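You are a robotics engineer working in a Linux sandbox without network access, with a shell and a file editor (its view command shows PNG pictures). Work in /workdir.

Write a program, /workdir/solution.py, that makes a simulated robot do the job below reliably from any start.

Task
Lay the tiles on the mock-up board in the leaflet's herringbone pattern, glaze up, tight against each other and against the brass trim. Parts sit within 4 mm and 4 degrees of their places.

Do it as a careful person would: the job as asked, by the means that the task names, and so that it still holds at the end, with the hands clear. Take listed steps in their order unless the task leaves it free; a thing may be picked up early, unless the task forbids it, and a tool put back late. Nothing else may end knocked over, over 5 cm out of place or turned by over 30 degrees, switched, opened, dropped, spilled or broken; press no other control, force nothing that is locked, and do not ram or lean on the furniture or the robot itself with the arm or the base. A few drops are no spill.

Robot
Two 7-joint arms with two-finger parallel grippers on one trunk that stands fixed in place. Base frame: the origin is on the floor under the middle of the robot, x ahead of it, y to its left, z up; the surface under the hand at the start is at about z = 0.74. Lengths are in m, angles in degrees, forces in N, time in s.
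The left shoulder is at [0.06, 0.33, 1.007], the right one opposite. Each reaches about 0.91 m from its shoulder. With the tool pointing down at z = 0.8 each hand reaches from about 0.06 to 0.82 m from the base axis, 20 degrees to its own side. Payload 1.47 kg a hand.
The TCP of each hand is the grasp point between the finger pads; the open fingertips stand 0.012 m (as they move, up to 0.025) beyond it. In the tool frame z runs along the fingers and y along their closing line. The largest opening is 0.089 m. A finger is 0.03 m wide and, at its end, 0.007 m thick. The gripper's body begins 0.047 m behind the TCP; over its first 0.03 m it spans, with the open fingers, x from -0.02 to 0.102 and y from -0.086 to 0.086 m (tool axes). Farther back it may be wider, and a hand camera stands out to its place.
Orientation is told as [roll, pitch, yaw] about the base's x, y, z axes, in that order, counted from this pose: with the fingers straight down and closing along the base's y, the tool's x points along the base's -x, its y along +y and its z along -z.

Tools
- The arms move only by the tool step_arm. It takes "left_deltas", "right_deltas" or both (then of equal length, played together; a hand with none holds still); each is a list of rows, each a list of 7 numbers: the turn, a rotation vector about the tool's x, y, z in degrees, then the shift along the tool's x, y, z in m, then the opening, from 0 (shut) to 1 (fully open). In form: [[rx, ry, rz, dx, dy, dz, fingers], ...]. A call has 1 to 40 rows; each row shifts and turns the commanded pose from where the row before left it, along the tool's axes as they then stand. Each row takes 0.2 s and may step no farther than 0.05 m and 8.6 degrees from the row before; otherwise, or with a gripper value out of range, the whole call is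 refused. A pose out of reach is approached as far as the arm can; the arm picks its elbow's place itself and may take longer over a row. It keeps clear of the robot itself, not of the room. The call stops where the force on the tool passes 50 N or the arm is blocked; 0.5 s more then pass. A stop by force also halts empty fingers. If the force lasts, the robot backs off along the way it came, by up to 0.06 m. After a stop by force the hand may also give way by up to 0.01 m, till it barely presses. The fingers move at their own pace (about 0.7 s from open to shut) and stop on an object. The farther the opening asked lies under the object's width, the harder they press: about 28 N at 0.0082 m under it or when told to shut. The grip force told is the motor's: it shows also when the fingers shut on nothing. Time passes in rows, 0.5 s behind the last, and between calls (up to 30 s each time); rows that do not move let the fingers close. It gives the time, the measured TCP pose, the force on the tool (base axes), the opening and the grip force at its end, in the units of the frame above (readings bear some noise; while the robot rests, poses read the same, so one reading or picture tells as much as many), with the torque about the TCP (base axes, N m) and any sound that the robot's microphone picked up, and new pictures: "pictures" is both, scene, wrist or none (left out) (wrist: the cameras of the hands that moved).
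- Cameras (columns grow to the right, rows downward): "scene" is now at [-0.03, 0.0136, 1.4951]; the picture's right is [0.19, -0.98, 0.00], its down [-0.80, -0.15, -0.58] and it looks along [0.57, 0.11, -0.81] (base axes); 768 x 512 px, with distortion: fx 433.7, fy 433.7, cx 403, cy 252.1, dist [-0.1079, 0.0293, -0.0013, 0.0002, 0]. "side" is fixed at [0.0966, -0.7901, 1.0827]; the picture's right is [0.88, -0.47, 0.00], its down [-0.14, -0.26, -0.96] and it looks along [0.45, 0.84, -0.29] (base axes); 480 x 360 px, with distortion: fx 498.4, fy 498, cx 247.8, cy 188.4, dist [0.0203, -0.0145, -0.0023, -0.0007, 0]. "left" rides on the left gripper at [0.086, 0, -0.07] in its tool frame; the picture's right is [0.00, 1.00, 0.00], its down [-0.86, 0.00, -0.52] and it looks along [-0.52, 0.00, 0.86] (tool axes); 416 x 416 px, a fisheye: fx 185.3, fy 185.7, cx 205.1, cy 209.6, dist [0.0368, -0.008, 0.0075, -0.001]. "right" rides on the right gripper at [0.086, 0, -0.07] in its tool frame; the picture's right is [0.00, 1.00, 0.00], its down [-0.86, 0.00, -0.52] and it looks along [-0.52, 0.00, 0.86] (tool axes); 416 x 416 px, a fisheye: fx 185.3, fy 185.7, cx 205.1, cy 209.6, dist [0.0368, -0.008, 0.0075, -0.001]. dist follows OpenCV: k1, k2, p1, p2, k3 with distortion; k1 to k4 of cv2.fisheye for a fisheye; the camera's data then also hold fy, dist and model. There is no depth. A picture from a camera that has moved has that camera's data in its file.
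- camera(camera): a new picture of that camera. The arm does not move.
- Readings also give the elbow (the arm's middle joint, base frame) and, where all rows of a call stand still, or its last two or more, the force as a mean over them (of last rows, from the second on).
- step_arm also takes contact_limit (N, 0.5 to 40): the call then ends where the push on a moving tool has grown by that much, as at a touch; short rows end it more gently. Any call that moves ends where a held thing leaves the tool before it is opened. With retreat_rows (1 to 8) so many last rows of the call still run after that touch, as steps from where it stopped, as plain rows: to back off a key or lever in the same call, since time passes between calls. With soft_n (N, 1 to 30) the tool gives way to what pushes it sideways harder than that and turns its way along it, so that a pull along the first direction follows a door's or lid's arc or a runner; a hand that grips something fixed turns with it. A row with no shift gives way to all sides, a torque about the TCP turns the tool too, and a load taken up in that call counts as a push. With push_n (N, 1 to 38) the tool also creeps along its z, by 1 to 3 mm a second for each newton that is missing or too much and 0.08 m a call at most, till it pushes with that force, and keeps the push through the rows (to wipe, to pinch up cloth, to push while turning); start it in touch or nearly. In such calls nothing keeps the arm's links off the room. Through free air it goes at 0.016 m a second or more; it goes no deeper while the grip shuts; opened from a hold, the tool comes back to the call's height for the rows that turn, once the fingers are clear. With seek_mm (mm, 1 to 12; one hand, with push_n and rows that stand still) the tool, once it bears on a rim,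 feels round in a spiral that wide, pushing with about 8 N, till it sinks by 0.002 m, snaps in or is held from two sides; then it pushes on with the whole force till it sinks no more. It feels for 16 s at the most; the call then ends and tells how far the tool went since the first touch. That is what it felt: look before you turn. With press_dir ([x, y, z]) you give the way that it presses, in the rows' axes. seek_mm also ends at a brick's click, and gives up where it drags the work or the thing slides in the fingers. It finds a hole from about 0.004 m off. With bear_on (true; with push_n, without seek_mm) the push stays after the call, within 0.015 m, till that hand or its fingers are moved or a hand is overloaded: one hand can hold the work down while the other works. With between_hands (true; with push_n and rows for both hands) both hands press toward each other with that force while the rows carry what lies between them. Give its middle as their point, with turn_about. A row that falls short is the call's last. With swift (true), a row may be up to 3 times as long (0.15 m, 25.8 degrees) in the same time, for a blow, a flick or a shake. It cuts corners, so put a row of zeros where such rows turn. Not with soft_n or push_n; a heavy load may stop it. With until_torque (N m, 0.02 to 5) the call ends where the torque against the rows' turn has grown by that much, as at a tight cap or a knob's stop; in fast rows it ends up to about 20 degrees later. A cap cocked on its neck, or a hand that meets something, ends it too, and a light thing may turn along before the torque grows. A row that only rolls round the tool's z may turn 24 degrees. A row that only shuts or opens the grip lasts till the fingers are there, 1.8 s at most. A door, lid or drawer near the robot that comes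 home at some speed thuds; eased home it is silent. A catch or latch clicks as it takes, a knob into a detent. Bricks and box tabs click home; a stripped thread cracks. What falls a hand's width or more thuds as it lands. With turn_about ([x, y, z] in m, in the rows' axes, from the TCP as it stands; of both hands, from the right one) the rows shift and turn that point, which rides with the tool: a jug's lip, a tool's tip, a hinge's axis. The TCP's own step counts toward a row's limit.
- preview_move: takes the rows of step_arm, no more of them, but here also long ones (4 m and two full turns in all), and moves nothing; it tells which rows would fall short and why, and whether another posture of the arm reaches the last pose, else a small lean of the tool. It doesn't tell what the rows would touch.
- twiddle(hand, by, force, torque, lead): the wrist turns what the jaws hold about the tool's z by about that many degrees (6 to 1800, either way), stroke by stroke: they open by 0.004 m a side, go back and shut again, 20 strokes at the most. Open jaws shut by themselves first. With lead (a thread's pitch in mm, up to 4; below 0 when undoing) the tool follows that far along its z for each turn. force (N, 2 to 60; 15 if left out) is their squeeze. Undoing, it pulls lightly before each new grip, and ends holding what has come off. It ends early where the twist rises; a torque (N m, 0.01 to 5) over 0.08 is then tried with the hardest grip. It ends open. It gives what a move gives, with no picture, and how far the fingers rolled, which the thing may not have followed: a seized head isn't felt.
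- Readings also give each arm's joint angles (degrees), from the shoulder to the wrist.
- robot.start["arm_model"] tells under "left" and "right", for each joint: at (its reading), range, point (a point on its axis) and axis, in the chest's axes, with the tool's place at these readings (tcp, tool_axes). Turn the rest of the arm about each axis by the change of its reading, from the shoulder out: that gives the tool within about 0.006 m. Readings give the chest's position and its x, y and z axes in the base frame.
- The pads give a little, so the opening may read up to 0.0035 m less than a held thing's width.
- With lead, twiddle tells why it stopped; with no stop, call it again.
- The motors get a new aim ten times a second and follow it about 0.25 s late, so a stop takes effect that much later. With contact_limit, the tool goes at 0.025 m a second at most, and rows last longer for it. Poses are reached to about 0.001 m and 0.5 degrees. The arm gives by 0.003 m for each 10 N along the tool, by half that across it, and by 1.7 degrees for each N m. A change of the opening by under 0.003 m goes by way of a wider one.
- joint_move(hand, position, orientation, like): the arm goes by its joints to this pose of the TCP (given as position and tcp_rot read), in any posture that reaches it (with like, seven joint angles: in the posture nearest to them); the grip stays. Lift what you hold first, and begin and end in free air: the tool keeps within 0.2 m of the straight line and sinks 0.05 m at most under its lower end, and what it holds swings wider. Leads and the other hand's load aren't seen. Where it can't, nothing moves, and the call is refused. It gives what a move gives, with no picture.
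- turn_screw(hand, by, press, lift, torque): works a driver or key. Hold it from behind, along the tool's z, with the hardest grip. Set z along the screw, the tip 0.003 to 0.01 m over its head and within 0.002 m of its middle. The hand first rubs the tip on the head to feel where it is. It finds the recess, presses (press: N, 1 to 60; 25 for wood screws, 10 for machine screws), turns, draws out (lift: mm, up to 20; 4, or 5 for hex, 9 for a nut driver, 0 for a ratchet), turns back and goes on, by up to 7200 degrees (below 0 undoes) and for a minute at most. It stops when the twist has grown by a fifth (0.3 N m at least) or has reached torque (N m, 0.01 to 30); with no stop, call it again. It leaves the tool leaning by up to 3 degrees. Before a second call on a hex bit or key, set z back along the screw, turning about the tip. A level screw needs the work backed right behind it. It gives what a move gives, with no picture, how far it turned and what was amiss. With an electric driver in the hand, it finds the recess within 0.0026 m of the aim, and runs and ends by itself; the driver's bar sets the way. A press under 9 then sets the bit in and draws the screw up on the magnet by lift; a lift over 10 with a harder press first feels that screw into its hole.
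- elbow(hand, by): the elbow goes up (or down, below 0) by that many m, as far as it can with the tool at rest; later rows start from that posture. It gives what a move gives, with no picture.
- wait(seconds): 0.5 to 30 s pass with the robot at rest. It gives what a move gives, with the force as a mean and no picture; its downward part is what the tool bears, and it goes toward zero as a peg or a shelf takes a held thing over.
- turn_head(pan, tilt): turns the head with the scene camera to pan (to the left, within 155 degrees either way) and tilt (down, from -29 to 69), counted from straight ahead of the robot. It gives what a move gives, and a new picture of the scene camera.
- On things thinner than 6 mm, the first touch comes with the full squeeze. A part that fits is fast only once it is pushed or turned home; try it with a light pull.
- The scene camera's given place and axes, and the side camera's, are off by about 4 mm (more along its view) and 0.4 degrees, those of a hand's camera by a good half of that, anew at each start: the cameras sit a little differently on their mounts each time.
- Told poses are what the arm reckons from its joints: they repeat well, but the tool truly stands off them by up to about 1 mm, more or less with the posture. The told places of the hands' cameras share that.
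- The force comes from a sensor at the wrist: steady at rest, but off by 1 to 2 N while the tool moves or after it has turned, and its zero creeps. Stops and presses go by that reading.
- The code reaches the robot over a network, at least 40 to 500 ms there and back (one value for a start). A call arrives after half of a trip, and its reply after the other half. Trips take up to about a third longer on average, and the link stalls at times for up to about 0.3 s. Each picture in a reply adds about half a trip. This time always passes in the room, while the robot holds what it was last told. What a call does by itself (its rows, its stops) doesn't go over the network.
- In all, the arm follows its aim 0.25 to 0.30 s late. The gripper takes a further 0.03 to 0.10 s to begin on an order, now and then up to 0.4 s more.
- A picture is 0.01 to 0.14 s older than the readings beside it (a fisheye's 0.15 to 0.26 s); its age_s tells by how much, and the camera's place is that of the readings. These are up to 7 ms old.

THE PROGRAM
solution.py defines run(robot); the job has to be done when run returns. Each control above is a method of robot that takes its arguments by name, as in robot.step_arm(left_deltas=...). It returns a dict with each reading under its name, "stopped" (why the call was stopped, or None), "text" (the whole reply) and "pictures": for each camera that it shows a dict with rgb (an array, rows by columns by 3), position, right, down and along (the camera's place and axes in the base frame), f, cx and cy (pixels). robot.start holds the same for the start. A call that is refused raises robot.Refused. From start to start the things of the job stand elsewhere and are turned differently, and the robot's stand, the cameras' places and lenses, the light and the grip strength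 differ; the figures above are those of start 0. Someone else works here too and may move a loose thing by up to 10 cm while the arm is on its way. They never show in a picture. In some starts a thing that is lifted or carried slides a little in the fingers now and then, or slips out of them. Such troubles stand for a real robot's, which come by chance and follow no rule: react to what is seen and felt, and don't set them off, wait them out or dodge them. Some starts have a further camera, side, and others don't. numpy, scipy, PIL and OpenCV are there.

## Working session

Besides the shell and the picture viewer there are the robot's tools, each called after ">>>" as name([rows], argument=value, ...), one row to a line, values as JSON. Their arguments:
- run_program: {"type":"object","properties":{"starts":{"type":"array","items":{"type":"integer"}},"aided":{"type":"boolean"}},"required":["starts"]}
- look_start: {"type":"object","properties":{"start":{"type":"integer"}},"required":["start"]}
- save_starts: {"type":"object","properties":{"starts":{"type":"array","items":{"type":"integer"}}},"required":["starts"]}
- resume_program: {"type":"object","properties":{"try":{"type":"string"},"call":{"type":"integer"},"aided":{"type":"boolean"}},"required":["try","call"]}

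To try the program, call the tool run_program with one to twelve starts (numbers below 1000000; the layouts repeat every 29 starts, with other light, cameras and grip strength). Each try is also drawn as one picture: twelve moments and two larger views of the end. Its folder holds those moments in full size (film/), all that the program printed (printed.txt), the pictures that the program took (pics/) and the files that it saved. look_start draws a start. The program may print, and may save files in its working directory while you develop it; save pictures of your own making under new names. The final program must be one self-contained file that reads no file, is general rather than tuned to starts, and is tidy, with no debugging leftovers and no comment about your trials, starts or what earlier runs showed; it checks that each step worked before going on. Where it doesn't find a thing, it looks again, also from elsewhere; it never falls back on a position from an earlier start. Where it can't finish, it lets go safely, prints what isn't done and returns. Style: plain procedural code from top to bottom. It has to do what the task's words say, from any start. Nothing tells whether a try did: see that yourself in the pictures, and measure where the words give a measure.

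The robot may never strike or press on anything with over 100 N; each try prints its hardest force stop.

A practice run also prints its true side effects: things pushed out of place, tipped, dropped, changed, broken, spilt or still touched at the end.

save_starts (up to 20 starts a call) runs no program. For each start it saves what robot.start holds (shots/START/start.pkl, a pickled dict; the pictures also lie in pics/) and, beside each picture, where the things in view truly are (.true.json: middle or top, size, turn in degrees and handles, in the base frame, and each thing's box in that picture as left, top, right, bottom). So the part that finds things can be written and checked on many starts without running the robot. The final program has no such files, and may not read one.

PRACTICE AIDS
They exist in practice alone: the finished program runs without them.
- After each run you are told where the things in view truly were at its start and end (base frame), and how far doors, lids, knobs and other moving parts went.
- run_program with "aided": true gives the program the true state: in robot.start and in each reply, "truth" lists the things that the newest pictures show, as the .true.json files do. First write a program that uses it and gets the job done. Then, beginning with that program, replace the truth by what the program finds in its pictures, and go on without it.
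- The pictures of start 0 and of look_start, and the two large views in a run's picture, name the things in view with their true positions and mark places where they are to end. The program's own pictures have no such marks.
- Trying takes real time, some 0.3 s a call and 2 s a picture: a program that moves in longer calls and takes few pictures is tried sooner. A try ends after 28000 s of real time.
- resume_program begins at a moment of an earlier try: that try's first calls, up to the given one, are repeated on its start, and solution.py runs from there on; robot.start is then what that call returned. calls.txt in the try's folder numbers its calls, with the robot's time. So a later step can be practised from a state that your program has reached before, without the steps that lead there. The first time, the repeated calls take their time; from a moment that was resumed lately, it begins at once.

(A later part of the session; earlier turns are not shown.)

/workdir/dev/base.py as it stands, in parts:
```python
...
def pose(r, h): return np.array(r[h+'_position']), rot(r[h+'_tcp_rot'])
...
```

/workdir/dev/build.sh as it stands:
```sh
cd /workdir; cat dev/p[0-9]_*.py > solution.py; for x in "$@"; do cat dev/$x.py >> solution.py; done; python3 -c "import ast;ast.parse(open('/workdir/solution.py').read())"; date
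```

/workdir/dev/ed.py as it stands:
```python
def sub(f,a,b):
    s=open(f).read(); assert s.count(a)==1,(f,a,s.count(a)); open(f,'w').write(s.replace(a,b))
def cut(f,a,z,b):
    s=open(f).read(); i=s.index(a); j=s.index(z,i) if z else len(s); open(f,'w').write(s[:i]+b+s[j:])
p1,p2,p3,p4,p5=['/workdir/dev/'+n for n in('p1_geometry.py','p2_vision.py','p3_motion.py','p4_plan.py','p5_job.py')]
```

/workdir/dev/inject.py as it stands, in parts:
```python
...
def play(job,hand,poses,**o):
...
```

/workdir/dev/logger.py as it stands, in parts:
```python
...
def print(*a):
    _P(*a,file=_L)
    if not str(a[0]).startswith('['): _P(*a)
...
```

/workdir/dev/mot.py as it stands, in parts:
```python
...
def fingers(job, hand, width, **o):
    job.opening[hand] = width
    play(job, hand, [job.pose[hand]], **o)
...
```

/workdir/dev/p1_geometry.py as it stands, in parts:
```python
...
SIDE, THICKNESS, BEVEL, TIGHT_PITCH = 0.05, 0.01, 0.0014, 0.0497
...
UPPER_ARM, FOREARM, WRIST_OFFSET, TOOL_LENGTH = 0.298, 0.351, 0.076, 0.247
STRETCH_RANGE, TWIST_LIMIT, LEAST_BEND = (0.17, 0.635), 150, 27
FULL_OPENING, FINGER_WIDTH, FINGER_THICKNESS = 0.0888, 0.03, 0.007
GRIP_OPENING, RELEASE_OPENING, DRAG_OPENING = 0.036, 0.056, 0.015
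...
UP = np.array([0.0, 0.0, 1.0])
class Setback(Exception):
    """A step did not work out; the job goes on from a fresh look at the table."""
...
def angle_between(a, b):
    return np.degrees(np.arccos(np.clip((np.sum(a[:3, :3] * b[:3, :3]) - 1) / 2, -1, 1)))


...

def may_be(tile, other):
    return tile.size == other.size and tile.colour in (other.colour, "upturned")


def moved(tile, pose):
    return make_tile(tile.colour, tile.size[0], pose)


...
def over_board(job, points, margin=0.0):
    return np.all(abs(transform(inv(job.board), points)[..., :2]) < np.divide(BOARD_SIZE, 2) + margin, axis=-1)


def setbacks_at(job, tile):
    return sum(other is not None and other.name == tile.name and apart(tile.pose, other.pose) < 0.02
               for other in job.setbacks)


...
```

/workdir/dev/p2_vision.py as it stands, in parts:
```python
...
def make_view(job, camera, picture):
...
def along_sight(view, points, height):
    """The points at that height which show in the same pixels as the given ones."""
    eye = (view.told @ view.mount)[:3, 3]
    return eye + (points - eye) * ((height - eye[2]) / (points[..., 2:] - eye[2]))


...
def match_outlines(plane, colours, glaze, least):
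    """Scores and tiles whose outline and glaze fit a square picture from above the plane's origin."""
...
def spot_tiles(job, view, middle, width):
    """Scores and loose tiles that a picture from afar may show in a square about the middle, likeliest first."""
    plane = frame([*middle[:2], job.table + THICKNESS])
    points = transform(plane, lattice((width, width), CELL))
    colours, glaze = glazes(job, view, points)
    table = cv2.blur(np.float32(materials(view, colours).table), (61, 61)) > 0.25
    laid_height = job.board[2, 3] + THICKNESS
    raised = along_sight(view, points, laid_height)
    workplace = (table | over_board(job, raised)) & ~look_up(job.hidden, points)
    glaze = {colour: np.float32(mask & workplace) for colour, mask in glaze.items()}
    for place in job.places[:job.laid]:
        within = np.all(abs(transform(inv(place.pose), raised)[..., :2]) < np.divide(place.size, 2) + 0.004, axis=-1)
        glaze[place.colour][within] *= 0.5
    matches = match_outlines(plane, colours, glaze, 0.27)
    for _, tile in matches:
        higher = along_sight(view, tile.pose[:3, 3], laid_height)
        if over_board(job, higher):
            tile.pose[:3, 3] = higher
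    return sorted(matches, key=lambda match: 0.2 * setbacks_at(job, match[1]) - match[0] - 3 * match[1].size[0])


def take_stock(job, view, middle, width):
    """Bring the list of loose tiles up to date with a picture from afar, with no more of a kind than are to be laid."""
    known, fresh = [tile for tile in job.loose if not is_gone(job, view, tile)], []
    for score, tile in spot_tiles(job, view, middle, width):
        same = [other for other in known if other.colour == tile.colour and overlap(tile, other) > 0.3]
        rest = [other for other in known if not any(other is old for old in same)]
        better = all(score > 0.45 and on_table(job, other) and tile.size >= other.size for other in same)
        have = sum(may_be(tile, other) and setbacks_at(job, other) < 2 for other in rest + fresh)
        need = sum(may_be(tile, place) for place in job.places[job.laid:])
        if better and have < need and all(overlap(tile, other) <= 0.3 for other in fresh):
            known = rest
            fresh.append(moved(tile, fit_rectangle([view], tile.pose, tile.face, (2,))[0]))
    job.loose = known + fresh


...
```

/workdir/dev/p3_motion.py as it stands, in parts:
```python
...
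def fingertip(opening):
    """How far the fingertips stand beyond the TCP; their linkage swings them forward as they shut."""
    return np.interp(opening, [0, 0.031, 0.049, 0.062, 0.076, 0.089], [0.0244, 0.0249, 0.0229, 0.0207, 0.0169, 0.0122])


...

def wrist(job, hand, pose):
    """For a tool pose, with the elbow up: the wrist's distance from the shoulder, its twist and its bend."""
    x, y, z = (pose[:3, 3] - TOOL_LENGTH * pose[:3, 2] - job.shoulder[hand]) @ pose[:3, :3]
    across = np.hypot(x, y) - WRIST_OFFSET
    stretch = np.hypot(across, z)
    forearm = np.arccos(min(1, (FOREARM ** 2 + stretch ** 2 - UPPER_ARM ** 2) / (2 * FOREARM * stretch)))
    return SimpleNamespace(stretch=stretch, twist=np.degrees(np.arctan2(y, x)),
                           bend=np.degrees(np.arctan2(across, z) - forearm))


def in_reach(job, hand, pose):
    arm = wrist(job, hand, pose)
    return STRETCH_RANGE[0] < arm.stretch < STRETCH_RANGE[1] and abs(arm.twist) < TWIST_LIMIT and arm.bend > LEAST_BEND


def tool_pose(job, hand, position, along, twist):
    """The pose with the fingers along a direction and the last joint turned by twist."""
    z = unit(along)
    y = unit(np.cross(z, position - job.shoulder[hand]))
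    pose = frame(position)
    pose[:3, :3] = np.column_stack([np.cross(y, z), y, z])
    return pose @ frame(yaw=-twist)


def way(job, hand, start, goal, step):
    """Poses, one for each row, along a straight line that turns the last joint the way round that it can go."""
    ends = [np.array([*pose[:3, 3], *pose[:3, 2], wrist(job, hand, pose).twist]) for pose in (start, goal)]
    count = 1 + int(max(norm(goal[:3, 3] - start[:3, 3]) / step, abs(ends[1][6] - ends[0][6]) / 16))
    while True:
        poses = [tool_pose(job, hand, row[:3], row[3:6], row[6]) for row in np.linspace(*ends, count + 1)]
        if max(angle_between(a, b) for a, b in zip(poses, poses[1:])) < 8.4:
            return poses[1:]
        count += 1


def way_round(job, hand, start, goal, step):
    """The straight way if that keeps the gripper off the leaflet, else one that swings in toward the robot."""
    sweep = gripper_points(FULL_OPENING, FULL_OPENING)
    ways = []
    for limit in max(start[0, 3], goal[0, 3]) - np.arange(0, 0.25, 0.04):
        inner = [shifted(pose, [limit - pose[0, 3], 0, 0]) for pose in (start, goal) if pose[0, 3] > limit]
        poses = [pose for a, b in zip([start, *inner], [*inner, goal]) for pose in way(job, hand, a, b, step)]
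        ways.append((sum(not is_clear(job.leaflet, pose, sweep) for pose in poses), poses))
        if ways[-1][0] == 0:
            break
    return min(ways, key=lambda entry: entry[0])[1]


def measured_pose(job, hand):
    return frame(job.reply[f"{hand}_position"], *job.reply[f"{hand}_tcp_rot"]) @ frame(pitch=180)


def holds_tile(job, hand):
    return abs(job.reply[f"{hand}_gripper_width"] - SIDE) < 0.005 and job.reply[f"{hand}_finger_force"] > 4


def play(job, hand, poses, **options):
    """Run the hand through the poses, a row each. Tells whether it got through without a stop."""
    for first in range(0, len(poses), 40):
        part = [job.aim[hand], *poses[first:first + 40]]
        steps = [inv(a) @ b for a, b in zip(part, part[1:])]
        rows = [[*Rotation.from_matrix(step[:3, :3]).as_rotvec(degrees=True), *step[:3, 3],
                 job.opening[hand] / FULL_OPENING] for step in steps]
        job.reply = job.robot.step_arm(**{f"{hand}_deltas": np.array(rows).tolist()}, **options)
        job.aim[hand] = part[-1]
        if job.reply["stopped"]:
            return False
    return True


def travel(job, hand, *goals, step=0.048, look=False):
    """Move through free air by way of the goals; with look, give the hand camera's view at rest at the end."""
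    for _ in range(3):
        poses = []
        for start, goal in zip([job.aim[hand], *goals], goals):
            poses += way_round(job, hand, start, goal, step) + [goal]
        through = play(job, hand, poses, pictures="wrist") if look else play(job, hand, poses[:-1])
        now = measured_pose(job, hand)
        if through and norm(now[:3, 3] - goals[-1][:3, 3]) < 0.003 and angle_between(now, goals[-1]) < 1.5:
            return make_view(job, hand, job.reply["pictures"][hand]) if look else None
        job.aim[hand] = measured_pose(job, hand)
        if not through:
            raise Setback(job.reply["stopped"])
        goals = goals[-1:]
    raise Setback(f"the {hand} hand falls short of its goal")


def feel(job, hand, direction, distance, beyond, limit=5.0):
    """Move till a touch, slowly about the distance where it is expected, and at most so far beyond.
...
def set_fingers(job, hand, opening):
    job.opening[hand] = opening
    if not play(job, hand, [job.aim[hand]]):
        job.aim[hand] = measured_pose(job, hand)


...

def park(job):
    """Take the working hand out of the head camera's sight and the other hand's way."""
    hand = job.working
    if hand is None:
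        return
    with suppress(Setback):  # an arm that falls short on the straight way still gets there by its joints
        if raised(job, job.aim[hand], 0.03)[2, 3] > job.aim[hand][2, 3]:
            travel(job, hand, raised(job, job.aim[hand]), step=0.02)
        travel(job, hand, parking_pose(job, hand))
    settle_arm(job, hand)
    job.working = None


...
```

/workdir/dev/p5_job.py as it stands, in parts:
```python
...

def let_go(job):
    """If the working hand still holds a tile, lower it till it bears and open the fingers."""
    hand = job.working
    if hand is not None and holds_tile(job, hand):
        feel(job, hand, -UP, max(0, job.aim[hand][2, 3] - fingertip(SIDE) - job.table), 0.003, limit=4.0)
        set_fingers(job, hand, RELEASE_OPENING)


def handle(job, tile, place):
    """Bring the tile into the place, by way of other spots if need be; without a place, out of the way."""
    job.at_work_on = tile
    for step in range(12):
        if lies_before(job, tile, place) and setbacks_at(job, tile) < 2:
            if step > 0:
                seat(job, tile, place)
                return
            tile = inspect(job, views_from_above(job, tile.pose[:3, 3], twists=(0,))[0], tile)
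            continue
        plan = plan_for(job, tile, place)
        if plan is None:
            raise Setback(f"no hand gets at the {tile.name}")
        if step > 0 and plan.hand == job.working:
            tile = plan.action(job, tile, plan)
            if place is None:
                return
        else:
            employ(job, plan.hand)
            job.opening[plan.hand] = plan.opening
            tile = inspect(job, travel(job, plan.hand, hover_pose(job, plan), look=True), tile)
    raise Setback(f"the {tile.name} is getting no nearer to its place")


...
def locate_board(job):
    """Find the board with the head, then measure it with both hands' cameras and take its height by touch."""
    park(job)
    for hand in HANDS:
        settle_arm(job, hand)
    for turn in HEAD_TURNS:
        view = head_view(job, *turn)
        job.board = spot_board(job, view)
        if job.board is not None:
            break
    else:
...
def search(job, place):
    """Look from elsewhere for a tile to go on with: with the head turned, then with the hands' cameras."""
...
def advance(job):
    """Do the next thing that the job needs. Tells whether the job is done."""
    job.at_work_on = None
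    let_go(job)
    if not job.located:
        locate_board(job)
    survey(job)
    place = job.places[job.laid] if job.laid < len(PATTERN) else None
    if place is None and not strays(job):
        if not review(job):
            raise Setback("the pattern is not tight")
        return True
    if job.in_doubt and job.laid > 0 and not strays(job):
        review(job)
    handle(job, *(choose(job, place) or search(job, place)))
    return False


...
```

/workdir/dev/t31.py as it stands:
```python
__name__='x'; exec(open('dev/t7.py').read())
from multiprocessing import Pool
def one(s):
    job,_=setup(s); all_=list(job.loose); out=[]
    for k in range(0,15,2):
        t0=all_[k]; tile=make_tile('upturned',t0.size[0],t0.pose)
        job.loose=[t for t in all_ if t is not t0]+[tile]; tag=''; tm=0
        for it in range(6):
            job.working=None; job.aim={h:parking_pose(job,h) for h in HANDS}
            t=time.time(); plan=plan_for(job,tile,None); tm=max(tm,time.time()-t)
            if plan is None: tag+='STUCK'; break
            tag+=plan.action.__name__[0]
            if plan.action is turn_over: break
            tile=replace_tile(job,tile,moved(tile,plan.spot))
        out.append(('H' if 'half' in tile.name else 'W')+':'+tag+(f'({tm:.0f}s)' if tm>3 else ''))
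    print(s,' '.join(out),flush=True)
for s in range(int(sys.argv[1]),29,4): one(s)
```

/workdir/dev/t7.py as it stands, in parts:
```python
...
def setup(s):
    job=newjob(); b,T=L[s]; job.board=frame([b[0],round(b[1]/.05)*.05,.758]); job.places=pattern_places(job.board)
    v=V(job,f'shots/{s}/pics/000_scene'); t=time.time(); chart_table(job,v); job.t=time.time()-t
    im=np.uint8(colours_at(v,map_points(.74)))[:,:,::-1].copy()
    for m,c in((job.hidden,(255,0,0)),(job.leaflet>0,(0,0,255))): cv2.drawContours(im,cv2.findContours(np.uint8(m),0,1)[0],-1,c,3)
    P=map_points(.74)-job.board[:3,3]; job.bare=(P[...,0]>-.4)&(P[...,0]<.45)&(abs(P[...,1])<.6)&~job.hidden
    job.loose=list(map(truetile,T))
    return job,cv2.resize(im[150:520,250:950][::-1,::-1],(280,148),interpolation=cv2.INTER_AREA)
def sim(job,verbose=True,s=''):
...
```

View /workdir/pics/z.png

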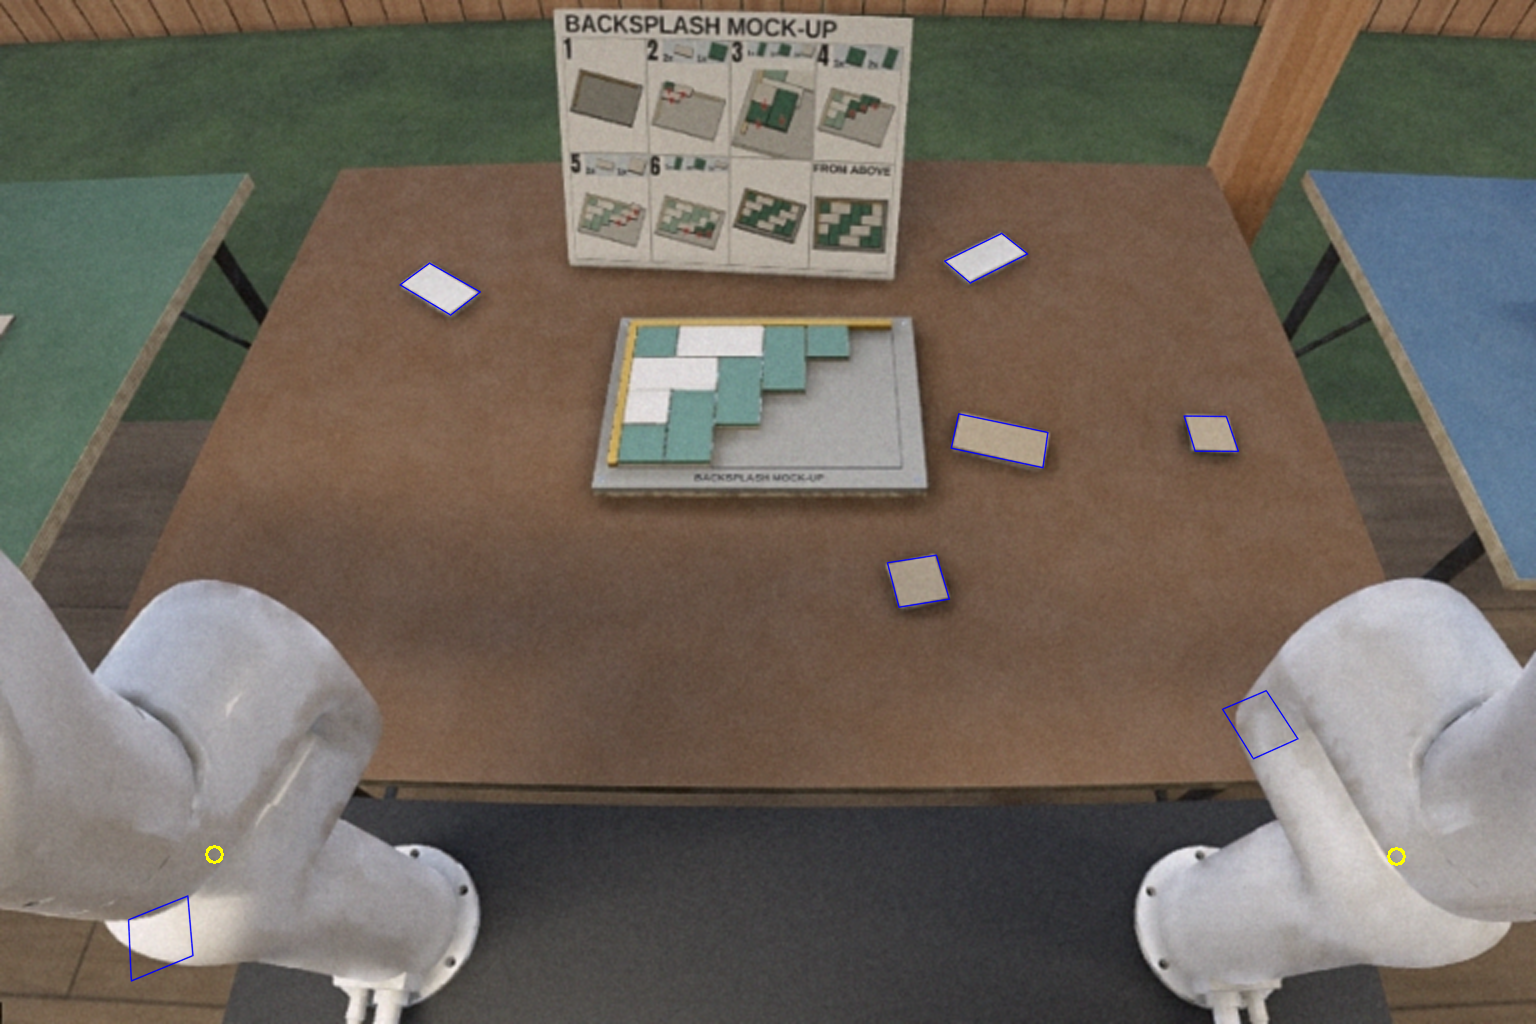

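```bash
cd /workdir && python3 - <<'E'
exec(open('dev/ed.py').read())
sub(p1,'STRETCH_RANGE, TWIST_LIMIT, LEAST_BEND = (0.17, 0.635), 150, 27','STRETCH_RANGE, BEARING_RANGE, TWIST_LIMIT, LEAST_BEND = (0.2, 0.635), (-55, 90), 150, 27')
cut(p3,'def wrist(','def tool_pose(','''def wrist(job, hand, pose):
    """For a tool pose, with the elbow up: the wrist's distance and outward bearing from the shoulder, twist and bend."""
    offset = pose[:3, 3] - TOOL_LENGTH * pose[:3, 2] - job.shoulder[hand]
    x, y, z = offset @ pose[:3, :3]
    across = np.hypot(x, y) - WRIST_OFFSET
    stretch = np.hypot(across, z)
    forearm = np.arccos(min(1, (FOREARM ** 2 + stretch ** 2 - UPPER_ARM ** 2) / (2 * FOREARM * stretch)))
    return SimpleNamespace(stretch=stretch, twist=np.degrees(np.arctan2(y, x)),
                           bearing=np.degrees(np.arctan2(offset[1], offset[0])) * np.sign(job.shoulder[hand][1]),
                           bend=np.degrees(np.arctan2(across, z) - forearm))


def in_reach(job, hand, pose):
    arm = wrist(job, hand, pose)
    return (STRETCH_RANGE[0] < arm.stretch < STRETCH_RANGE[1] and BEARING_RANGE[0] < arm.bearing < BEARING_RANGE[1]
            and abs(arm.twist) < TWIST_LIMIT and arm.bend > LEAST_BEND)


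''')
cut(p3,'def way(','def way_round(','''def way(job, hand, start, goal, step):
    """Poses, one for each row, along a line that skirts the shoulder and turns the last joint the way that it can go."""
    shoulder = job.shoulder[hand]
    ends = np.array([[*pose[:3, 3] - shoulder, *pose[:3, 2], wrist(job, hand, pose).twist] for pose in (start, goal)])
    least_radius = min(0.36, *norm(ends[:, :2], axis=1))
    for count in range(1 + int(norm(goal[:3, 3] - start[:3, 3]) / step), 120):
        rows = np.linspace(*ends, count + 1)
        rows[:, :2] *= np.maximum(1, least_radius / norm(rows[:, :2], axis=1, keepdims=True))
        poses = [tool_pose(job, hand, shoulder + row[:3], row[3:6], row[6]) for row in rows]
        strides = np.diff(rows, axis=0)
        if (norm(strides[:, :3], axis=1).max() <= step and abs(strides[0, 6]) < 16
                and max(angle_between(a, b) for a, b in zip(poses, poses[1:])) < 8.4):
            return poses[1:]
    raise Setback(f"the {hand} hand has no way to its goal")


''')
sub(p3,'''    """The straight way if that keeps''','''    """The direct way if that keeps''')
sub(p3,'''    with suppress(Setback):  # an arm that falls short on the straight way''','''    let_go(job, hand)
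    with suppress(Setback):  # an arm that falls short on the direct way''')
cut(p5,'def let_go(','def handle(','')
sub(p3,'def park(job):','''def let_go(job, hand):
    """If the hand still holds a tile, lower it till it bears and open the fingers."""
    if holds_tile(job, hand):
        feel(job, hand, -UP, max(0, job.aim[hand][2, 3] - fingertip(SIDE) - job.table), 0.003, limit=4.0)
        set_fingers(job, hand, RELEASE_OPENING)


def park(job):''')
sub(p5,'''    job.at_work_on = None
    let_go(job)
''','''    job.at_work_on = None
''')
sub(p5,'''        let_go(job)
        park(job)''','''        park(job)''')
sub(p2,'''    matches = match_outlines(plane, colours, glaze, 0.27)
    for _, tile in matches:
        higher = along_sight(view, tile.pose[:3, 3], laid_height)
        if over_board(job, higher):
            tile.pose[:3, 3] = higher
''','''    matches = []
    for score, tile in match_outlines(plane, colours, glaze, 0.27):
        higher = along_sight(view, tile.pose[:3, 3], laid_height)
        if over_board(job, higher):
            tile.pose[:3, 3] = higher
        off_shoulder = min(norm(along_sight(view, higher, point[2]) - point) for point in job.shoulder.values())
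        if score > 0.6 or off_shoulder > 0.22:  # the robot's own white shoulders give weak matches
            matches.append((score, tile))
''')
sub(p2,'''        have = sum(may_be(tile, other) and setbacks_at(job, other) < 2 for other in rest + fresh)
        need = sum(may_be(tile, place) for place in job.places[job.laid:])
        if better and have < need and all(''','''        if better and is_lacking(job, tile, rest + fresh) and all(''')
sub(p2,'def take_stock(','''def is_lacking(job, tile, found):
    """Whether the pattern needs a tile like this one besides those found. An upturned one may be of either colour."""
    have = [other.colour for other in found if other.size == tile.size and setbacks_at(job, other) < 2]
    need = [place.colour for place in job.places[job.laid:] if place.size == tile.size]
    return len(have) < len(need) and (tile.colour == "upturned" or have.count(tile.colour) < need.count(tile.colour))


def take_stock(''')
cut(p1,'def may_be(','def moved(','')
E
cat > dev/t34.py <<'E'
__name__='x'; exec(open('dev/t7.py').read())
for s in range(int(sys.argv[1]),29,2):
    job,im=setup(s); sim(job,True,s)
E
for i in 0 1; do OMP_NUM_THREADS=1 python3 dev/t34.py $i & done | sort -n; wait; for i in 0 1; do OMP_NUM_THREADS=1 python3 dev/t31.py $i & done | grep -c STUCK; wait
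```

```text
0 15 (drag l15) 0.2s
1 15  0.1s
2 15 (drag l45) 0.2s
3 15 (drag l30) 0.4s
4 15 (drag l55) 0.3s
5 15 (drag r30) 0.2s
6 15 (drag l30) (drag l55) 0.2s
7 15  0.1s
8 15 (drag l30) 0.2s
9 15  0.1s
10 15  0.1s
11 15  0.1s
12 15 (drag r30) (drag l15) 0.1s
13 15  0.1s
14 15 (drag l30) 0.2s
15 15 (drag l30) 0.1s
16 15 (drag r15) 0.2s
17 15  0.1s
18 15 (drag l30) 0.2s
19 15 (drag l15) (drag l55) 0.3s
20 15  0.1s
21 15 (drag l30) 0.2s
22 15 (drag r30) 0.2s
23 15 (drag l30) 0.2s
24 15 (drag l15) (drag l30) 0.2s
25 15 (drag l30) (drag l15) 0.2s
26 15 (drag l30) (drag r30) 0.4s
27 15 (drag l15) 0.3s
28 15 (drag r45) (ASIDE l) (drag l15) 0.4s
2
```

```bash
cd /workdir && python3 - <<'E'
exec(open('dev/ed.py').read())
sub(p3,'''def holds_tile(''','''def stands_at(job, hand, pose, distance, angle):
    now = measured_pose(job, hand)
    return norm(now[:3, 3] - pose[:3, 3]) < distance and angle_between(now, pose) < angle


def holds_tile(''')
sub(p3,'''        if job.reply["stopped"]:
            return False
    return True''','''        if job.reply["stopped"] or not stands_at(job, hand, part[-1], 0.02, 4):
            job.aim[hand] = measured_pose(job, hand)
            return False
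    return True''')
sub(p3,'Tells whether it got through without a stop.','Tells whether it got through, neither stopped nor led astray.')
sub(p3,'''        now = measured_pose(job, hand)
        if through and norm(now[:3, 3] - goals[-1][:3, 3]) < 0.003 and angle_between(now, goals[-1]) < 1.5:
            return make_view(job, hand, job.reply["pictures"][hand]) if look else None
        job.aim[hand] = measured_pose(job, hand)
        if not through:
            raise Setback(job.reply["stopped"])
        goals = goals[-1:]
    raise Setback(f"the {hand} hand falls short of its goal")''','''        if not through:
            break
        if stands_at(job, hand, goals[-1], 0.003, 1.5):
            return make_view(job, hand, job.reply["pictures"][hand]) if look else None
        job.aim[hand] = measured_pose(job, hand)
        goals = goals[-1:]
    raise Setback(job.reply["stopped"] or f"the {hand} hand falls short of its goal")''')
sub(p3,'''    if not play(job, hand, [job.aim[hand]]):
        job.aim[hand] = measured_pose(job, hand)
''','''    play(job, hand, [job.aim[hand]])
''')
E
python3 - <<'E'
import re,glob,numpy as np
E=[]
for f in glob.glob('/workdir/runs/01[0-2]*/log.txt'):
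    for l in open(f):
        m=re.search(r'play: .* e=\[(.*?)\]',l)
        if m and 'touch' not in l and 'stopped' not in l: E.append((np.linalg.norm(eval(m.group(1))),l[:170]))
E.sort(reverse=True); print(len(E)); [print(round(e,1),l) for e,l in E[:5]]
E
bash dev/build.sh logger flip
```

```text
4347
8.1 [1192.2] play:    l n=19 [0.1474, 0.7423, 1.0593] e=[7.4, 2.3, 2.3] F=[-0.3, 0.1, 0.0] w=0.0889 f=0.1 q=[-65, -12, -11, 114, -3, 78, -76] [0.45, -78.96, 89.86]   

6.9 [817.3] play:    r n=5 [0.8195, -0.1627, 0.851] e=[-1.0, -2.5, -6.3] F=[-0.1, 0.1, 0.0] w=0.0156 f=0.0 q=[-1, 52, 18, 72, -22, 28, 9] [0.59, 3.32, 38.61] PIC  

6.8 [952.5] play:    l n=5 [0.7595, 0.478, 0.851] e=[-2.3, 0.9, -6.3] F=[0.1, 0.0, 0.1] w=0.0144 f=0.0 q=[-23, 46, 16, 76, -16, 45, 7] [0.58, -1.09, 57.1] PIC  

6.7 [1063.1] play:    l n=5 [0.7168, 0.7035, 0.852] e=[-2.7, 2.3, -5.7] F=[-0.3, 0.0, -0.2] w=0.0156 f=0.0 q=[-34, 46, 6, 82, -6, 23, 2] [0.57, -1.77, 35.0] PIC  

6.7 [518.4] play:    r n=5 [0.5075, 0.2813, 0.8515] e=[0.0, -2.5, -6.2] F=[0.1, -0.2, -0.4] w=0.0145 f=0.0 q=[-88, -68, 116, 75, 80, 48, -38] [0.57, 2.1, 35.27] PIC  

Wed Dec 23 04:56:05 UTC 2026
```

>>> run_program(starts=[78,79,80,81], aided=true)

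```text
start 78: the program ran to its end; ended at 1368 s after 475 calls; force stops 0; side effects: none; picture: runs/014_start78/film.png
truly, at the start (base frame, m): green half tile middle [0.649, -0.355, 0.745], turned -55.0 degrees; white backsplash tile middle [0.694, 0.324, 0.745], turned 30.0 degrees; white backsplash tile middle [0.772, -0.248, 0.745], turned -69.0 degrees; white half tile middle [0.331, -0.046, 0.745], turned 67.0 degrees; green half tile middle [0.805, 0.308, 0.745], turned 66.0 degrees; green backsplash tile middle [0.47, 0.577, 0.745], turned -4.0 degrees; green backsplash tile middle [0.673, -0.187, 0.745], turned -92.0 degrees; green backsplash tile middle [0.459, 0.412, 0.745], turned 89.0 degrees; green half tile middle [0.537, 0.406, 0.745], turned 179.0 degrees; white half tile middle [0.534, -0.408, 0.745], turned -14.0 degrees; white backsplash tile middle [0.551, -0.193, 0.745], turned -21.0 degrees; white backsplash tile middle [0.828, 0.465, 0.745], turned -47.0 degrees; white backsplash tile middle [0.542, 0.309, 0.745], turned -106.0 degrees; green half tile middle [0.547, -0.31, 0.745], turned -62.0 degrees; green backsplash tile middle [0.669, 0.484, 0.745], turned -77.0 degrees
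truly, at the end (base frame, m): green half tile middle [0.536, 0.176, 0.763], turned 0.0 degrees; white backsplash tile middle [0.636, 0.151, 0.763], turned 90.0 degrees; white backsplash tile middle [0.585, 0.002, 0.763], turned -90.0 degrees; white half tile middle [0.586, 0.176, 0.763], turned 90.0 degrees; green half tile middle [0.685, -0.023, 0.763], turned 0.0 degrees; green backsplash tile middle [0.66, 0.026, 0.763], turned 0.0 degrees; green backsplash tile middle [0.611, 0.076, 0.763], turned 180.0 degrees; green backsplash tile middle [0.561, 0.126, 0.763], turned 180.0 degrees; green half tile middle [0.685, 0.176, 0.763], turned -180.0 degrees; white half tile middle [0.685, -0.073, 0.763], turned 0.0 degrees; white backsplash tile middle [0.636, -0.048, 0.763], turned -90.0 degrees; white backsplash tile middle [0.536, 0.051, 0.763], turned -90.0 degrees; white backsplash tile middle [0.685, 0.101, 0.763], turned -90.0 degrees; green half tile middle [0.535, -0.023, 0.763], turned -90.0 degrees; green backsplash tile middle [0.56, -0.073, 0.763], turned 180.0 degrees
(flip) the white tile is not where it was
(flip) the white half tile is not where it was
(flip) the white half tile is not where it was
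Setback: the fingers did not close on the green half tile
All 15 tiles are laid and checked.

start 79: the program ran to its end; ended at 1535 s after 517 calls; force stops 0; side effects: none; picture: runs/014_start79/film.png
truly, at the start (base frame, m): green half tile middle [0.729, -0.315, 0.745], turned -117.0 degrees; white backsplash tile middle [0.705, 0.327, 0.745], turned 90.0 degrees; white backsplash tile middle [0.864, -0.245, 0.745], turned 17.0 degrees; white half tile middle [0.339, -0.138, 0.745], turned 115.0 degrees; green half tile middle [0.818, 0.287, 0.745], turned -95.0 degrees; green backsplash tile middle [0.524, 0.502, 0.745], turned -94.0 degrees; green backsplash tile middle [0.734, -0.205, 0.745], turned -64.0 degrees; green backsplash tile middle [0.437, 0.36, 0.745], turned 97.0 degrees; green half tile middle [0.657, 0.575, 0.745], turned -158.0 degrees; white half tile middle [0.562, -0.288, 0.745], turned 47.0 degrees; white backsplash tile middle [0.567, -0.205, 0.745], turned 171.0 degrees; white backsplash tile middle [0.827, 0.517, 0.745], turned 130.0 degrees; white backsplash tile middle [0.553, 0.342, 0.745], turned -90.0 degrees; green half tile middle [0.398, -0.365, 0.745], turned 176.0 degrees; green backsplash tile middle [0.622, 0.417, 0.745], turned -95.0 degrees
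truly, at the end (base frame, m): green half tile middle [0.586, 0.176, 0.763], turned -90.0 degrees; white backsplash tile middle [0.586, 0.051, 0.763], turned 90.0 degrees; white backsplash tile middle [0.686, -0.048, 0.763], turned 90.0 degrees; white half tile middle [0.636, 0.176, 0.763], turned -180.0 degrees; green half tile middle [0.735, -0.023, 0.763], turned -90.0 degrees; green backsplash tile middle [0.522, 0.508, 0.745], turned -94.0 degrees; green backsplash tile middle [0.71, 0.026, 0.763], turned 0.0 degrees; green backsplash tile middle [0.611, 0.126, 0.763], turned -180.0 degrees; green half tile middle [0.735, 0.176, 0.763], turned -180.0 degrees; white half tile middle [0.735, -0.073, 0.763], turned 90.0 degrees; white backsplash tile middle [0.686, 0.151, 0.763], turned -90.0 degrees; white backsplash tile middle [0.636, 0.001, 0.763], turned 90.0 degrees; white backsplash tile middle [0.735, 0.101, 0.763], turned -90.0 degrees; green half tile middle [0.399, -0.373, 0.765], turned -178.0 degrees; green backsplash tile middle [0.661, 0.076, 0.763], turned 0.0 degrees
(flip) the white tile is not where it was
(flip) the white tile is not where it was
(flip) the green half tile slipped out of the fingers
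Setback: the upturned tile slipped out of the fingers
Setback: no tile to go on with is in sight and within reach
Setback: no tile to go on with is in sight and within reach
Setback: no tile to go on with is in sight and within reach
Setback: no tile to go on with is in sight and within reach
Setback: no tile to go on with is in sight and within reach
Setback: no tile to go on with is in sight and within reach
Not done: 2 of 15 tiles are not laid, and the rest may not be tight.

start 80: the program ran to its end; ended at 1432 s after 474 calls; force stops 0; side effects: none; picture: runs/014_start80/film.png
truly, at the start (base frame, m): green half tile middle [0.654, -0.397, 0.745], turned -20.0 degrees; white backsplash tile middle [0.659, 0.303, 0.745], turned -90.0 degrees; white backsplash tile middle [0.855, -0.231, 0.745], turned -55.0 degrees; white half tile middle [0.378, -0.105, 0.745], turned -168.0 degrees; green half tile middle [0.761, 0.336, 0.745], turned 109.0 degrees; green backsplash tile middle [0.322, 0.401, 0.745], turned -13.0 degrees; green backsplash tile middle [0.71, -0.277, 0.745], turned 129.0 degrees; green backsplash tile middle [0.359, 0.231, 0.745], turned -29.0 degrees; green half tile middle [0.573, 0.432, 0.745], turned 49.0 degrees; white half tile middle [0.512, -0.327, 0.745], turned -50.0 degrees; white backsplash tile middle [0.554, -0.211, 0.745], turned -107.0 degrees; white backsplash tile middle [0.801, 0.471, 0.745], turned -126.0 degrees; white backsplash tile middle [0.477, 0.311, 0.745], turned -68.0 degrees; green half tile middle [0.565, -0.451, 0.745], turned 177.0 degrees; green backsplash tile middle [0.68, 0.481, 0.745], turned -86.0 degrees
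truly, at the end (base frame, m): green half tile middle [0.685, -0.023, 0.763], turned 0.0 degrees; white backsplash tile middle [0.685, 0.101, 0.763], turned -90.0 degrees; white backsplash tile middle [0.536, 0.051, 0.763], turned 90.0 degrees; white half tile middle [0.586, 0.176, 0.763], turned -90.0 degrees; green half tile middle [0.536, 0.176, 0.763], turned 90.0 degrees; green backsplash tile middle [0.66, 0.026, 0.763], turned 0.0 degrees; green backsplash tile middle [0.611, 0.076, 0.763], turned 180.0 degrees; green backsplash tile middle [0.561, 0.126, 0.763], turned 0.0 degrees; green half tile middle [0.685, 0.176, 0.763], turned 0.0 degrees; white half tile middle [0.685, -0.073, 0.763], turned 0.0 degrees; white backsplash tile middle [0.636, -0.048, 0.763], turned -90.0 degrees; white backsplash tile middle [0.585, 0.002, 0.763], turned 90.0 degrees; white backsplash tile middle [0.636, 0.151, 0.763], turned -90.0 degrees; green half tile middle [0.536, -0.023, 0.763], turned 180.0 degrees; green backsplash tile middle [0.561, -0.073, 0.763], turned -180.0 degrees
(flip) the white tile is not where it was
(flip) the white half tile is not where it was
Setback: the white tile slipped out of the fingers
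All 15 tiles are laid and checked.

start 81: the program ran to its end; ended at 1439 s after 472 calls; force stops 0; side effects: none; picture: runs/014_start81/film.png
truly, at the start (base frame, m): green half tile middle [0.667, -0.342, 0.745], turned 32.0 degrees; white backsplash tile middle [0.657, 0.408, 0.745], turned -80.0 degrees; white backsplash tile middle [0.794, -0.061, 0.745], turned -37.0 degrees; white half tile middle [0.396, 0.019, 0.745], turned -31.0 degrees; green half tile middle [0.752, 0.41, 0.745], turned -99.0 degrees; green backsplash tile middle [0.434, 0.589, 0.745], turned 14.0 degrees; green backsplash tile middle [0.682, -0.111, 0.745], turned -84.0 degrees; green backsplash tile middle [0.285, 0.373, 0.745], turned -168.0 degrees; green half tile middle [0.449, 0.48, 0.745], turned -120.0 degrees; white half tile middle [0.683, -0.238, 0.745], turned -102.0 degrees; white backsplash tile middle [0.573, -0.099, 0.745], turned -97.0 degrees; white backsplash tile middle [0.822, 0.574, 0.745], turned 136.0 degrees; white backsplash tile middle [0.561, 0.397, 0.745], turned -88.0 degrees; green half tile middle [0.487, -0.177, 0.745], turned -81.0 degrees; green backsplash tile middle [0.691, 0.548, 0.745], turned -136.0 degrees
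truly, at the end (base frame, m): green half tile middle [0.685, 0.077, 0.763], turned 0.0 degrees; white backsplash tile middle [0.685, 0.201, 0.763], turned -90.0 degrees; white backsplash tile middle [0.636, 0.052, 0.763], turned 90.0 degrees; white half tile middle [0.586, 0.276, 0.763], turned 0.0 degrees; green half tile middle [0.536, 0.276, 0.763], turned 180.0 degrees; green backsplash tile middle [0.561, 0.226, 0.763], turned 0.0 degrees; green backsplash tile middle [0.611, 0.176, 0.763], turned 0.0 degrees; green backsplash tile middle [0.561, 0.027, 0.763], turned -180.0 degrees; green half tile middle [0.685, 0.276, 0.763], turned -90.0 degrees; white half tile middle [0.685, 0.027, 0.763], turned -90.0 degrees; white backsplash tile middle [0.636, 0.251, 0.763], turned -90.0 degrees; white backsplash tile middle [0.585, 0.102, 0.769], turned 90.0 degrees; white backsplash tile middle [0.536, 0.151, 0.763], turned -90.0 degrees; green half tile middle [0.543, 0.077, 0.763], turned -90.0 degrees; green backsplash tile middle [0.66, 0.126, 0.763], turned -180.0 degrees
(flip) the white tile is not where it was
(flip) the white half tile is not where it was
Setback: the green half tile did not go home
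All 15 tiles are laid and checked.
```

```bash
cd /workdir && n=$(grep -n "did not go home" runs/014_start81/log.txt | cut -d: -f1); sed -n "$((n-52)),$((n+8))p" runs/014_start81/log.txt | cut -c1-200 | sed 's/COUNT.*//; s/q=\[.*\] \[/[/'; echo ...; grep laid_tile runs/014_start81/log.txt | tail -5; ls runs/014_start81/pics/*.png | xargs -n1 basename | sort -n | tail -18 | tr '\n' ' '
```

```text
[1165.8] play:    l n=6 [0.5211, 0.0729, 0.7854] e=[-0.3, 0.0, -0.1] F=[-0.1, 0.2, 0.1] w=0.0 f=22.5 [0.45, 29.18, -29.13, 52.12]   
[1165.8] feel:   dir [-0.0, -0.0, -1.0] left -0.1 False
[1169.9] play:    l n=16 [0.5209, 0.0952, 0.786] e=[-0.5, -5.5, 0.5] F=[0.2, -1.5, -0.2] w=0.0 f=22.3 [0.44, 26.48, -26.43, 50.89]  touch 
[1169.9] feel:   dir [-0.0, 1.0, 0.0] left -1.5 True
[1171.6] play:    l n=4 [0.5208, 0.0911, 0.81] e=[-0.6, -0.1, -0.5] F=[0.2, -0.2, -0.1] w=0.0 f=23.2 [0.45, 27.41, -27.37, 54.71]   
[1171.6] plan_push:   left lean 0 dist 0.020
[1175.2] play:    l n=13 [0.4842, 0.1506, 0.7977] e=[-0.2, -0.0, 0.2] F=[0.3, -0.5, -0.1] w=0.0 f=22.9 [0.39, 112.96, -22.92, 48.2]   
[1177.3] play:    l n=6 [0.4842, 0.1508, 0.7859] e=[-0.2, 0.2, 0.4] F=[-0.1, 0.0, -0.1] w=0.0 f=22.5 [0.39, 112.96, -22.92, 46.34]   
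[1177.3] feel:   dir [-0.0, -0.0, -1.0] left 0.4 False
[1181.0] play:    l n=15 [0.5047, 0.1508, 0.7858] e=[-6.6, 0.1, 0.3] F=[-1.1, -0.2, 0.3] w=0.0 f=22.5 [0.41, 111.73, -21.68, 48.31]  touch 
[1181.0] feel:   dir [1.0, 0.0, 0.0] left -0.5 True
[1182.7] play:    l n=4 [0.5009, 0.1512, 0.8107] e=[0.2, 0.5, 0.2] F=[0.0, 0.0, -0.1] w=0.0 f=22.4 [0.4, 112.2, -22.15, 51.27]   
[1184.4] play:    l n=4 [0.5011, 0.1513, 0.8674] e=[0.4, 0.6, -0.1] F=[-0.2, 0.0, -0.1] w=0.0888 f=0.0 [0.41, 112.2, -22.15, 60.12] PIC  
[1184.4] confirm_tile: #32 white tile [0.5351, 0.1514, 0.7681] yaw 89.8 tilt 0.0 | true white b d=[-0.9, 0.4, 0.1] yaw -90.0 tilt 0 a=0.97 off 1 gap [1.1, -0.7, 0.0]
[1189.3] play:    l n=19 [0.1402, 0.7407, 1.058] e=[0.3, 0.6, 0.9] F=[0.1, 0.1, 0.2] w=0.0888 f=0.1 [0.45, -78.96, 78.96, 89.86]   
[1192.0] take_stock: laid 13 loose 2 strays []
[1192.0] choose: green half tile [0.4863, -0.1806, 0.7501] yaw 9.9 tilt 0.0 
[1200.9] play:    r n=19 [0.4847, -0.1808, 0.8361] e=[-1.6, -0.2, -1.4] F=[0.1, -0.1, -0.2] w=0.0703 f=0.2 [0.38, 80.63, -19.29, 54.03] PIC  
[1200.9] confirm_tile: #32 green half tile [0.486, -0.1801, 0.7501] yaw 10.5 tilt 0.0 | true green h d=[1.0, -0.1, 0.1] yaw -80.0 tilt 0 a=0.81 off 1
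[1200.9] carry: right lean 0 open 0.07 spot [0.521 0.061 0.768] cost 1.0
[1203.4] play:    r n=7 [0.4839, -0.1798, 0.7772] e=[-2.1, 0.3, -1.6] F=[-0.3, -0.1, -0.2] w=0.0703 f=0.1 [0.38, 81.11, -19.37, 44.62]   
[1205.4] play:    r n=6 [0.4844, -0.1805, 0.7631] e=[-1.6, -0.4, -1.7] F=[-0.1, 0.1, -0.1] w=0.0703 f=0.0 [0.38, 81.11, -19.37, 42.45]   
[1205.4] feel:   dir [-0.0, -0.0, -1.0] left -1.7 False
[1206.9] play:    r n=1 [0.4844, -0.1804, 0.7633] e=[-1.6, -0.3, -1.5] F=[0.5, 0.3, 0.2] w=0.0496 f=27.9 [0.38, 81.11, -19.37, 42.45]   
[1210.6] play:    r n=14 [0.5194, 0.0611, 0.8076] e=[-1.9, -0.0, -2.9] F=[-0.3, 0.1, -0.3] w=0.0496 f=28.1 [0.53, 49.77, -40.28, 63.54] PIC  
[1212.1] play:    r n=2 [0.5213, 0.0612, 0.8105] e=[-0.0, 0.1, 0.0] F=[-0.1, 0.0, -0.3] w=0.0496 f=28.3 [0.53, 49.77, -40.28, 63.54] PIC  
[] fit_rectangle: in hand [ 0.7 -0.   1.6] 1.0 deg, agree 0.73
[1216.0] play:    r n=14 [0.5211, 0.0613, 0.7818] e=[-0.2, 0.2, 5.0] F=[-0.1, 0.1, 0.5] w=0.0496 f=27.5 [0.53, 49.77, -40.28, 59.62]  touch 
[1216.0] feel:   dir [-0.0, -0.0, -1.0] left -1.0 True
[1217.3] play:    r n=1 [0.52, 0.0614, 0.7812] e=[-1.3, 0.3, -0.6] F=[-2.2, 0.0, -0.7] w=0.0563 f=0.0 [0.53, 49.77, -40.28, 60.18]   
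[1220.0] play:    r n=5 [0.5214, 0.0619, 0.841] e=[0.1, 0.8, -1.5] F=[0.2, 0.2, 0.0] w=0.0563 f=0.0 [0.54, 49.77, -40.28, 67.5] PIC  
[1220.0] confirm_tile: #33 green half tile [0.5217, 0.0623, 0.7681] yaw -0.1 tilt 0.0 | true green h d=[0.7, 0.3, 0.1] yaw -90.0 tilt 0 a=0.94 off 1 gap [14.6, 13.8, 0.0]
[1220.0] plan_push:   right lean 0 dist 0.020
[1222.0] play:    r n=4 [0.485, 0.0639, 0.7969] e=[0.4, 1.6, -0.6] F=[0.2, 0.1, 0.2] w=0.0 f=22.4 [0.5, 47.33, -42.72, 58.81]   
[1224.2] play:    r n=6 [0.4851, 0.0627, 0.7847] e=[0.5, 0.4, -0.8] F=[0.1, 0.3, 0.5] w=0.0 f=22.9 [0.5, 47.33, -42.72, 57.35]   
[1224.2] feel:   dir [-0.0, -0.0, -1.0] left -0.8 False
[1228.1] play:    r n=15 [0.5111, 0.0632, 0.7852] e=[-0.2, 0.9, -0.3] F=[-1.2, -0.2, 1.7] w=0.0 f=22.8 [0.52, 49.06, -40.99, 59.74]   
[1228.1] feel:   dir [1.0, 0.0, 0.0] left -6.8 False
[1229.9] play:    r n=4 [0.5071, 0.0632, 0.8097] e=[-0.2, 0.9, -0.8] F=[-0.1, -0.1, 0.0] w=0.0 f=22.8 [0.52, 48.81, -41.24, 62.35]   
[1229.9] plan_push:   right lean 0 dist 0.019
[1233.5] play:    r n=13 [0.5364, 0.0257, 0.7968] e=[0.0, 0.3, -0.7] F=[-0.3, 0.2, -0.3] w=0.0 f=22.8 [0.52, -36.66, -36.71, 60.7]   
[1235.6] play:    r n=6 [0.537, 0.0259, 0.7843] e=[0.6, 0.5, -1.2] F=[-0.1, 0.0, 0.7] w=0.0 f=23.0 [0.52, -36.66, -36.71, 59.28]   
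[1235.6] feel:   dir [-0.0, -0.0, -1.0] left -1.2 False
[1239.5] play:    r n=15 [0.5369, 0.0457, 0.7852] e=[0.6, -5.4, -0.3] F=[0.3, -1.2, 0.7] w=0.0 f=22.6 [0.53, -38.61, -38.65, 61.29]  touch 
[1239.5] feel:   dir [-0.0, 1.0, 0.0] left -1.6 True
[1241.2] play:    r n=4 [0.5364, 0.0412, 0.8095] e=[0.1, -0.5, -1.0] F=[0.1, 0.3, -0.3] w=0.0 f=22.6 [0.53, -37.91, -37.95, 63.47]   
[1242.9] play:    r n=4 [0.5366, 0.0417, 0.8663] e=[0.3, 0.0, -1.2] F=[0.0, 0.2, 0.0] w=0.0888 f=0.0 [0.54, -37.91, -37.95, 70.67] PIC  
[1242.9] confirm_tile: #34 None
[1245.8] play:    r n=9 [0.5214, 0.0632, 0.8771] e=[0.3, 0.0, -1.0] F=[0.0, 0.1, -0.1] w=0.0888 f=0.0 [0.54, -100.0, -40.44, 72.28] PIC  
[1249.5] play:    r n=13 [0.5223, 0.0632, 0.8767] e=[1.2, 0.0, -1.4] F=[0.2, 0.1, -0.2] w=0.0888 f=0.1 [0.54, -0.0, -40.44, 72.28] PIC  
[1253.2] play:    r n=13 [0.5221, 0.0628, 0.8772] e=[1.0, -0.4, -0.9] F=[0.2, -0.4, 0.3] w=0.0888 f=0.0 [0.54, 100.0, -40.44, 72.28] PIC  
[1253.2] measure_tile: #35 green half tile [0.5402, 0.0769, 0.7726] yaw -2.4 tilt 14.9 | true green h d=[-1.5, -0.1, 4.7] yaw -90.0 tilt 0 a=0.63 off 4 gap [-3.9, -0.8, -4.5] cpu 4.6
Setback: the green half tile did not go home
[1264.5] play:    r n=28 [0.1353, -0.7389, 1.0532] e=[-4.6, 1.0, -3.9] F=[0.3, 0.1, -0.4] w=0.0888 f=0.1 [0.45, 78.96, 78.96, 89.86]   
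[1265.7] play:    r n=1 [0.1399, -0.7397, 1.0575] e=[0.0, 0.2, 0.4] F=[0.2, -0.1, -0.2] w=0.0888 f=0.0 [0.45, 78.96, 78.96, 89.86]   
[1266.8] take_stock: laid 13 loose 2 strays ['green half tile [0.5402, 0.0769, 0.7726] yaw -2.4 tilt 14.9']
[1266.8] choose: green half tile [0.5402, 0.0769, 0.7726] yaw -2.4 tilt 14.9 
[1278.0] play:    r n=33 [0.5431, 0.0773, 0.8577] e=[0.4, 0.7, -0.7] F=[0.5, -0.5, 0.5] w=0.0697 f=0.0 [0.58, 138.5, -38.59, 79.02] PIC  
[1278.0] confirm_tile: #36 None
[1285.6] play:    r n=32 [0.1401, -0.7399, 1.0571] e=[0.2, 0.0, -0.0] F=[0.3, 0.0, -0.3] w=0.0697 f=0.1 [0.45, 78.96, 78.96, 89.86]   
[1292.2] play:    l n=23 [0.5206, 0.0857, 0.8785] e=[-1.9, -0.5, 0.4] F=[-0.2, -0.4, -0.3] w=0.0888 f=0.1 [0.46, -100.0, -27.8, 64.65] PIC  
...
[1422.6] laid_tile: white tile gap [1.3, 1.1] 0.1 a=0.66 | true white b d=[-0.3, -2.1, -5.9] yaw 90.0 tilt 14
[1422.6] laid_tile: white tile gap [1.2, -0.4] 0.8 a=0.95 | true white b d=[-0.9, 0.1, 0.1] yaw -90.0 tilt 0
[1422.6] laid_tile: None
[1432.4] laid_tile: green half tile gap [-0.1, 0.3] 0.3 a=0.80 | true green h d=[-6.6, -1.2, 0.1] yaw -90.0 tilt 0
[1432.4] laid_tile: green tile gap [0.1, 0.8] 1.2 a=0.72 | true green b d=[0.1, -1.3, 0.1] yaw -180.0 tilt 0
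483_left.png 484_left.png 485_left.png 486_left.png 491_left.png 492_left.png 493_left.png 494_left.png 498_left.png 501_left.png 511_left.png 514_scene.png 515_left.png 516_left.png 517_left.png 518_left.png 519_left.png 520_left.png 
```

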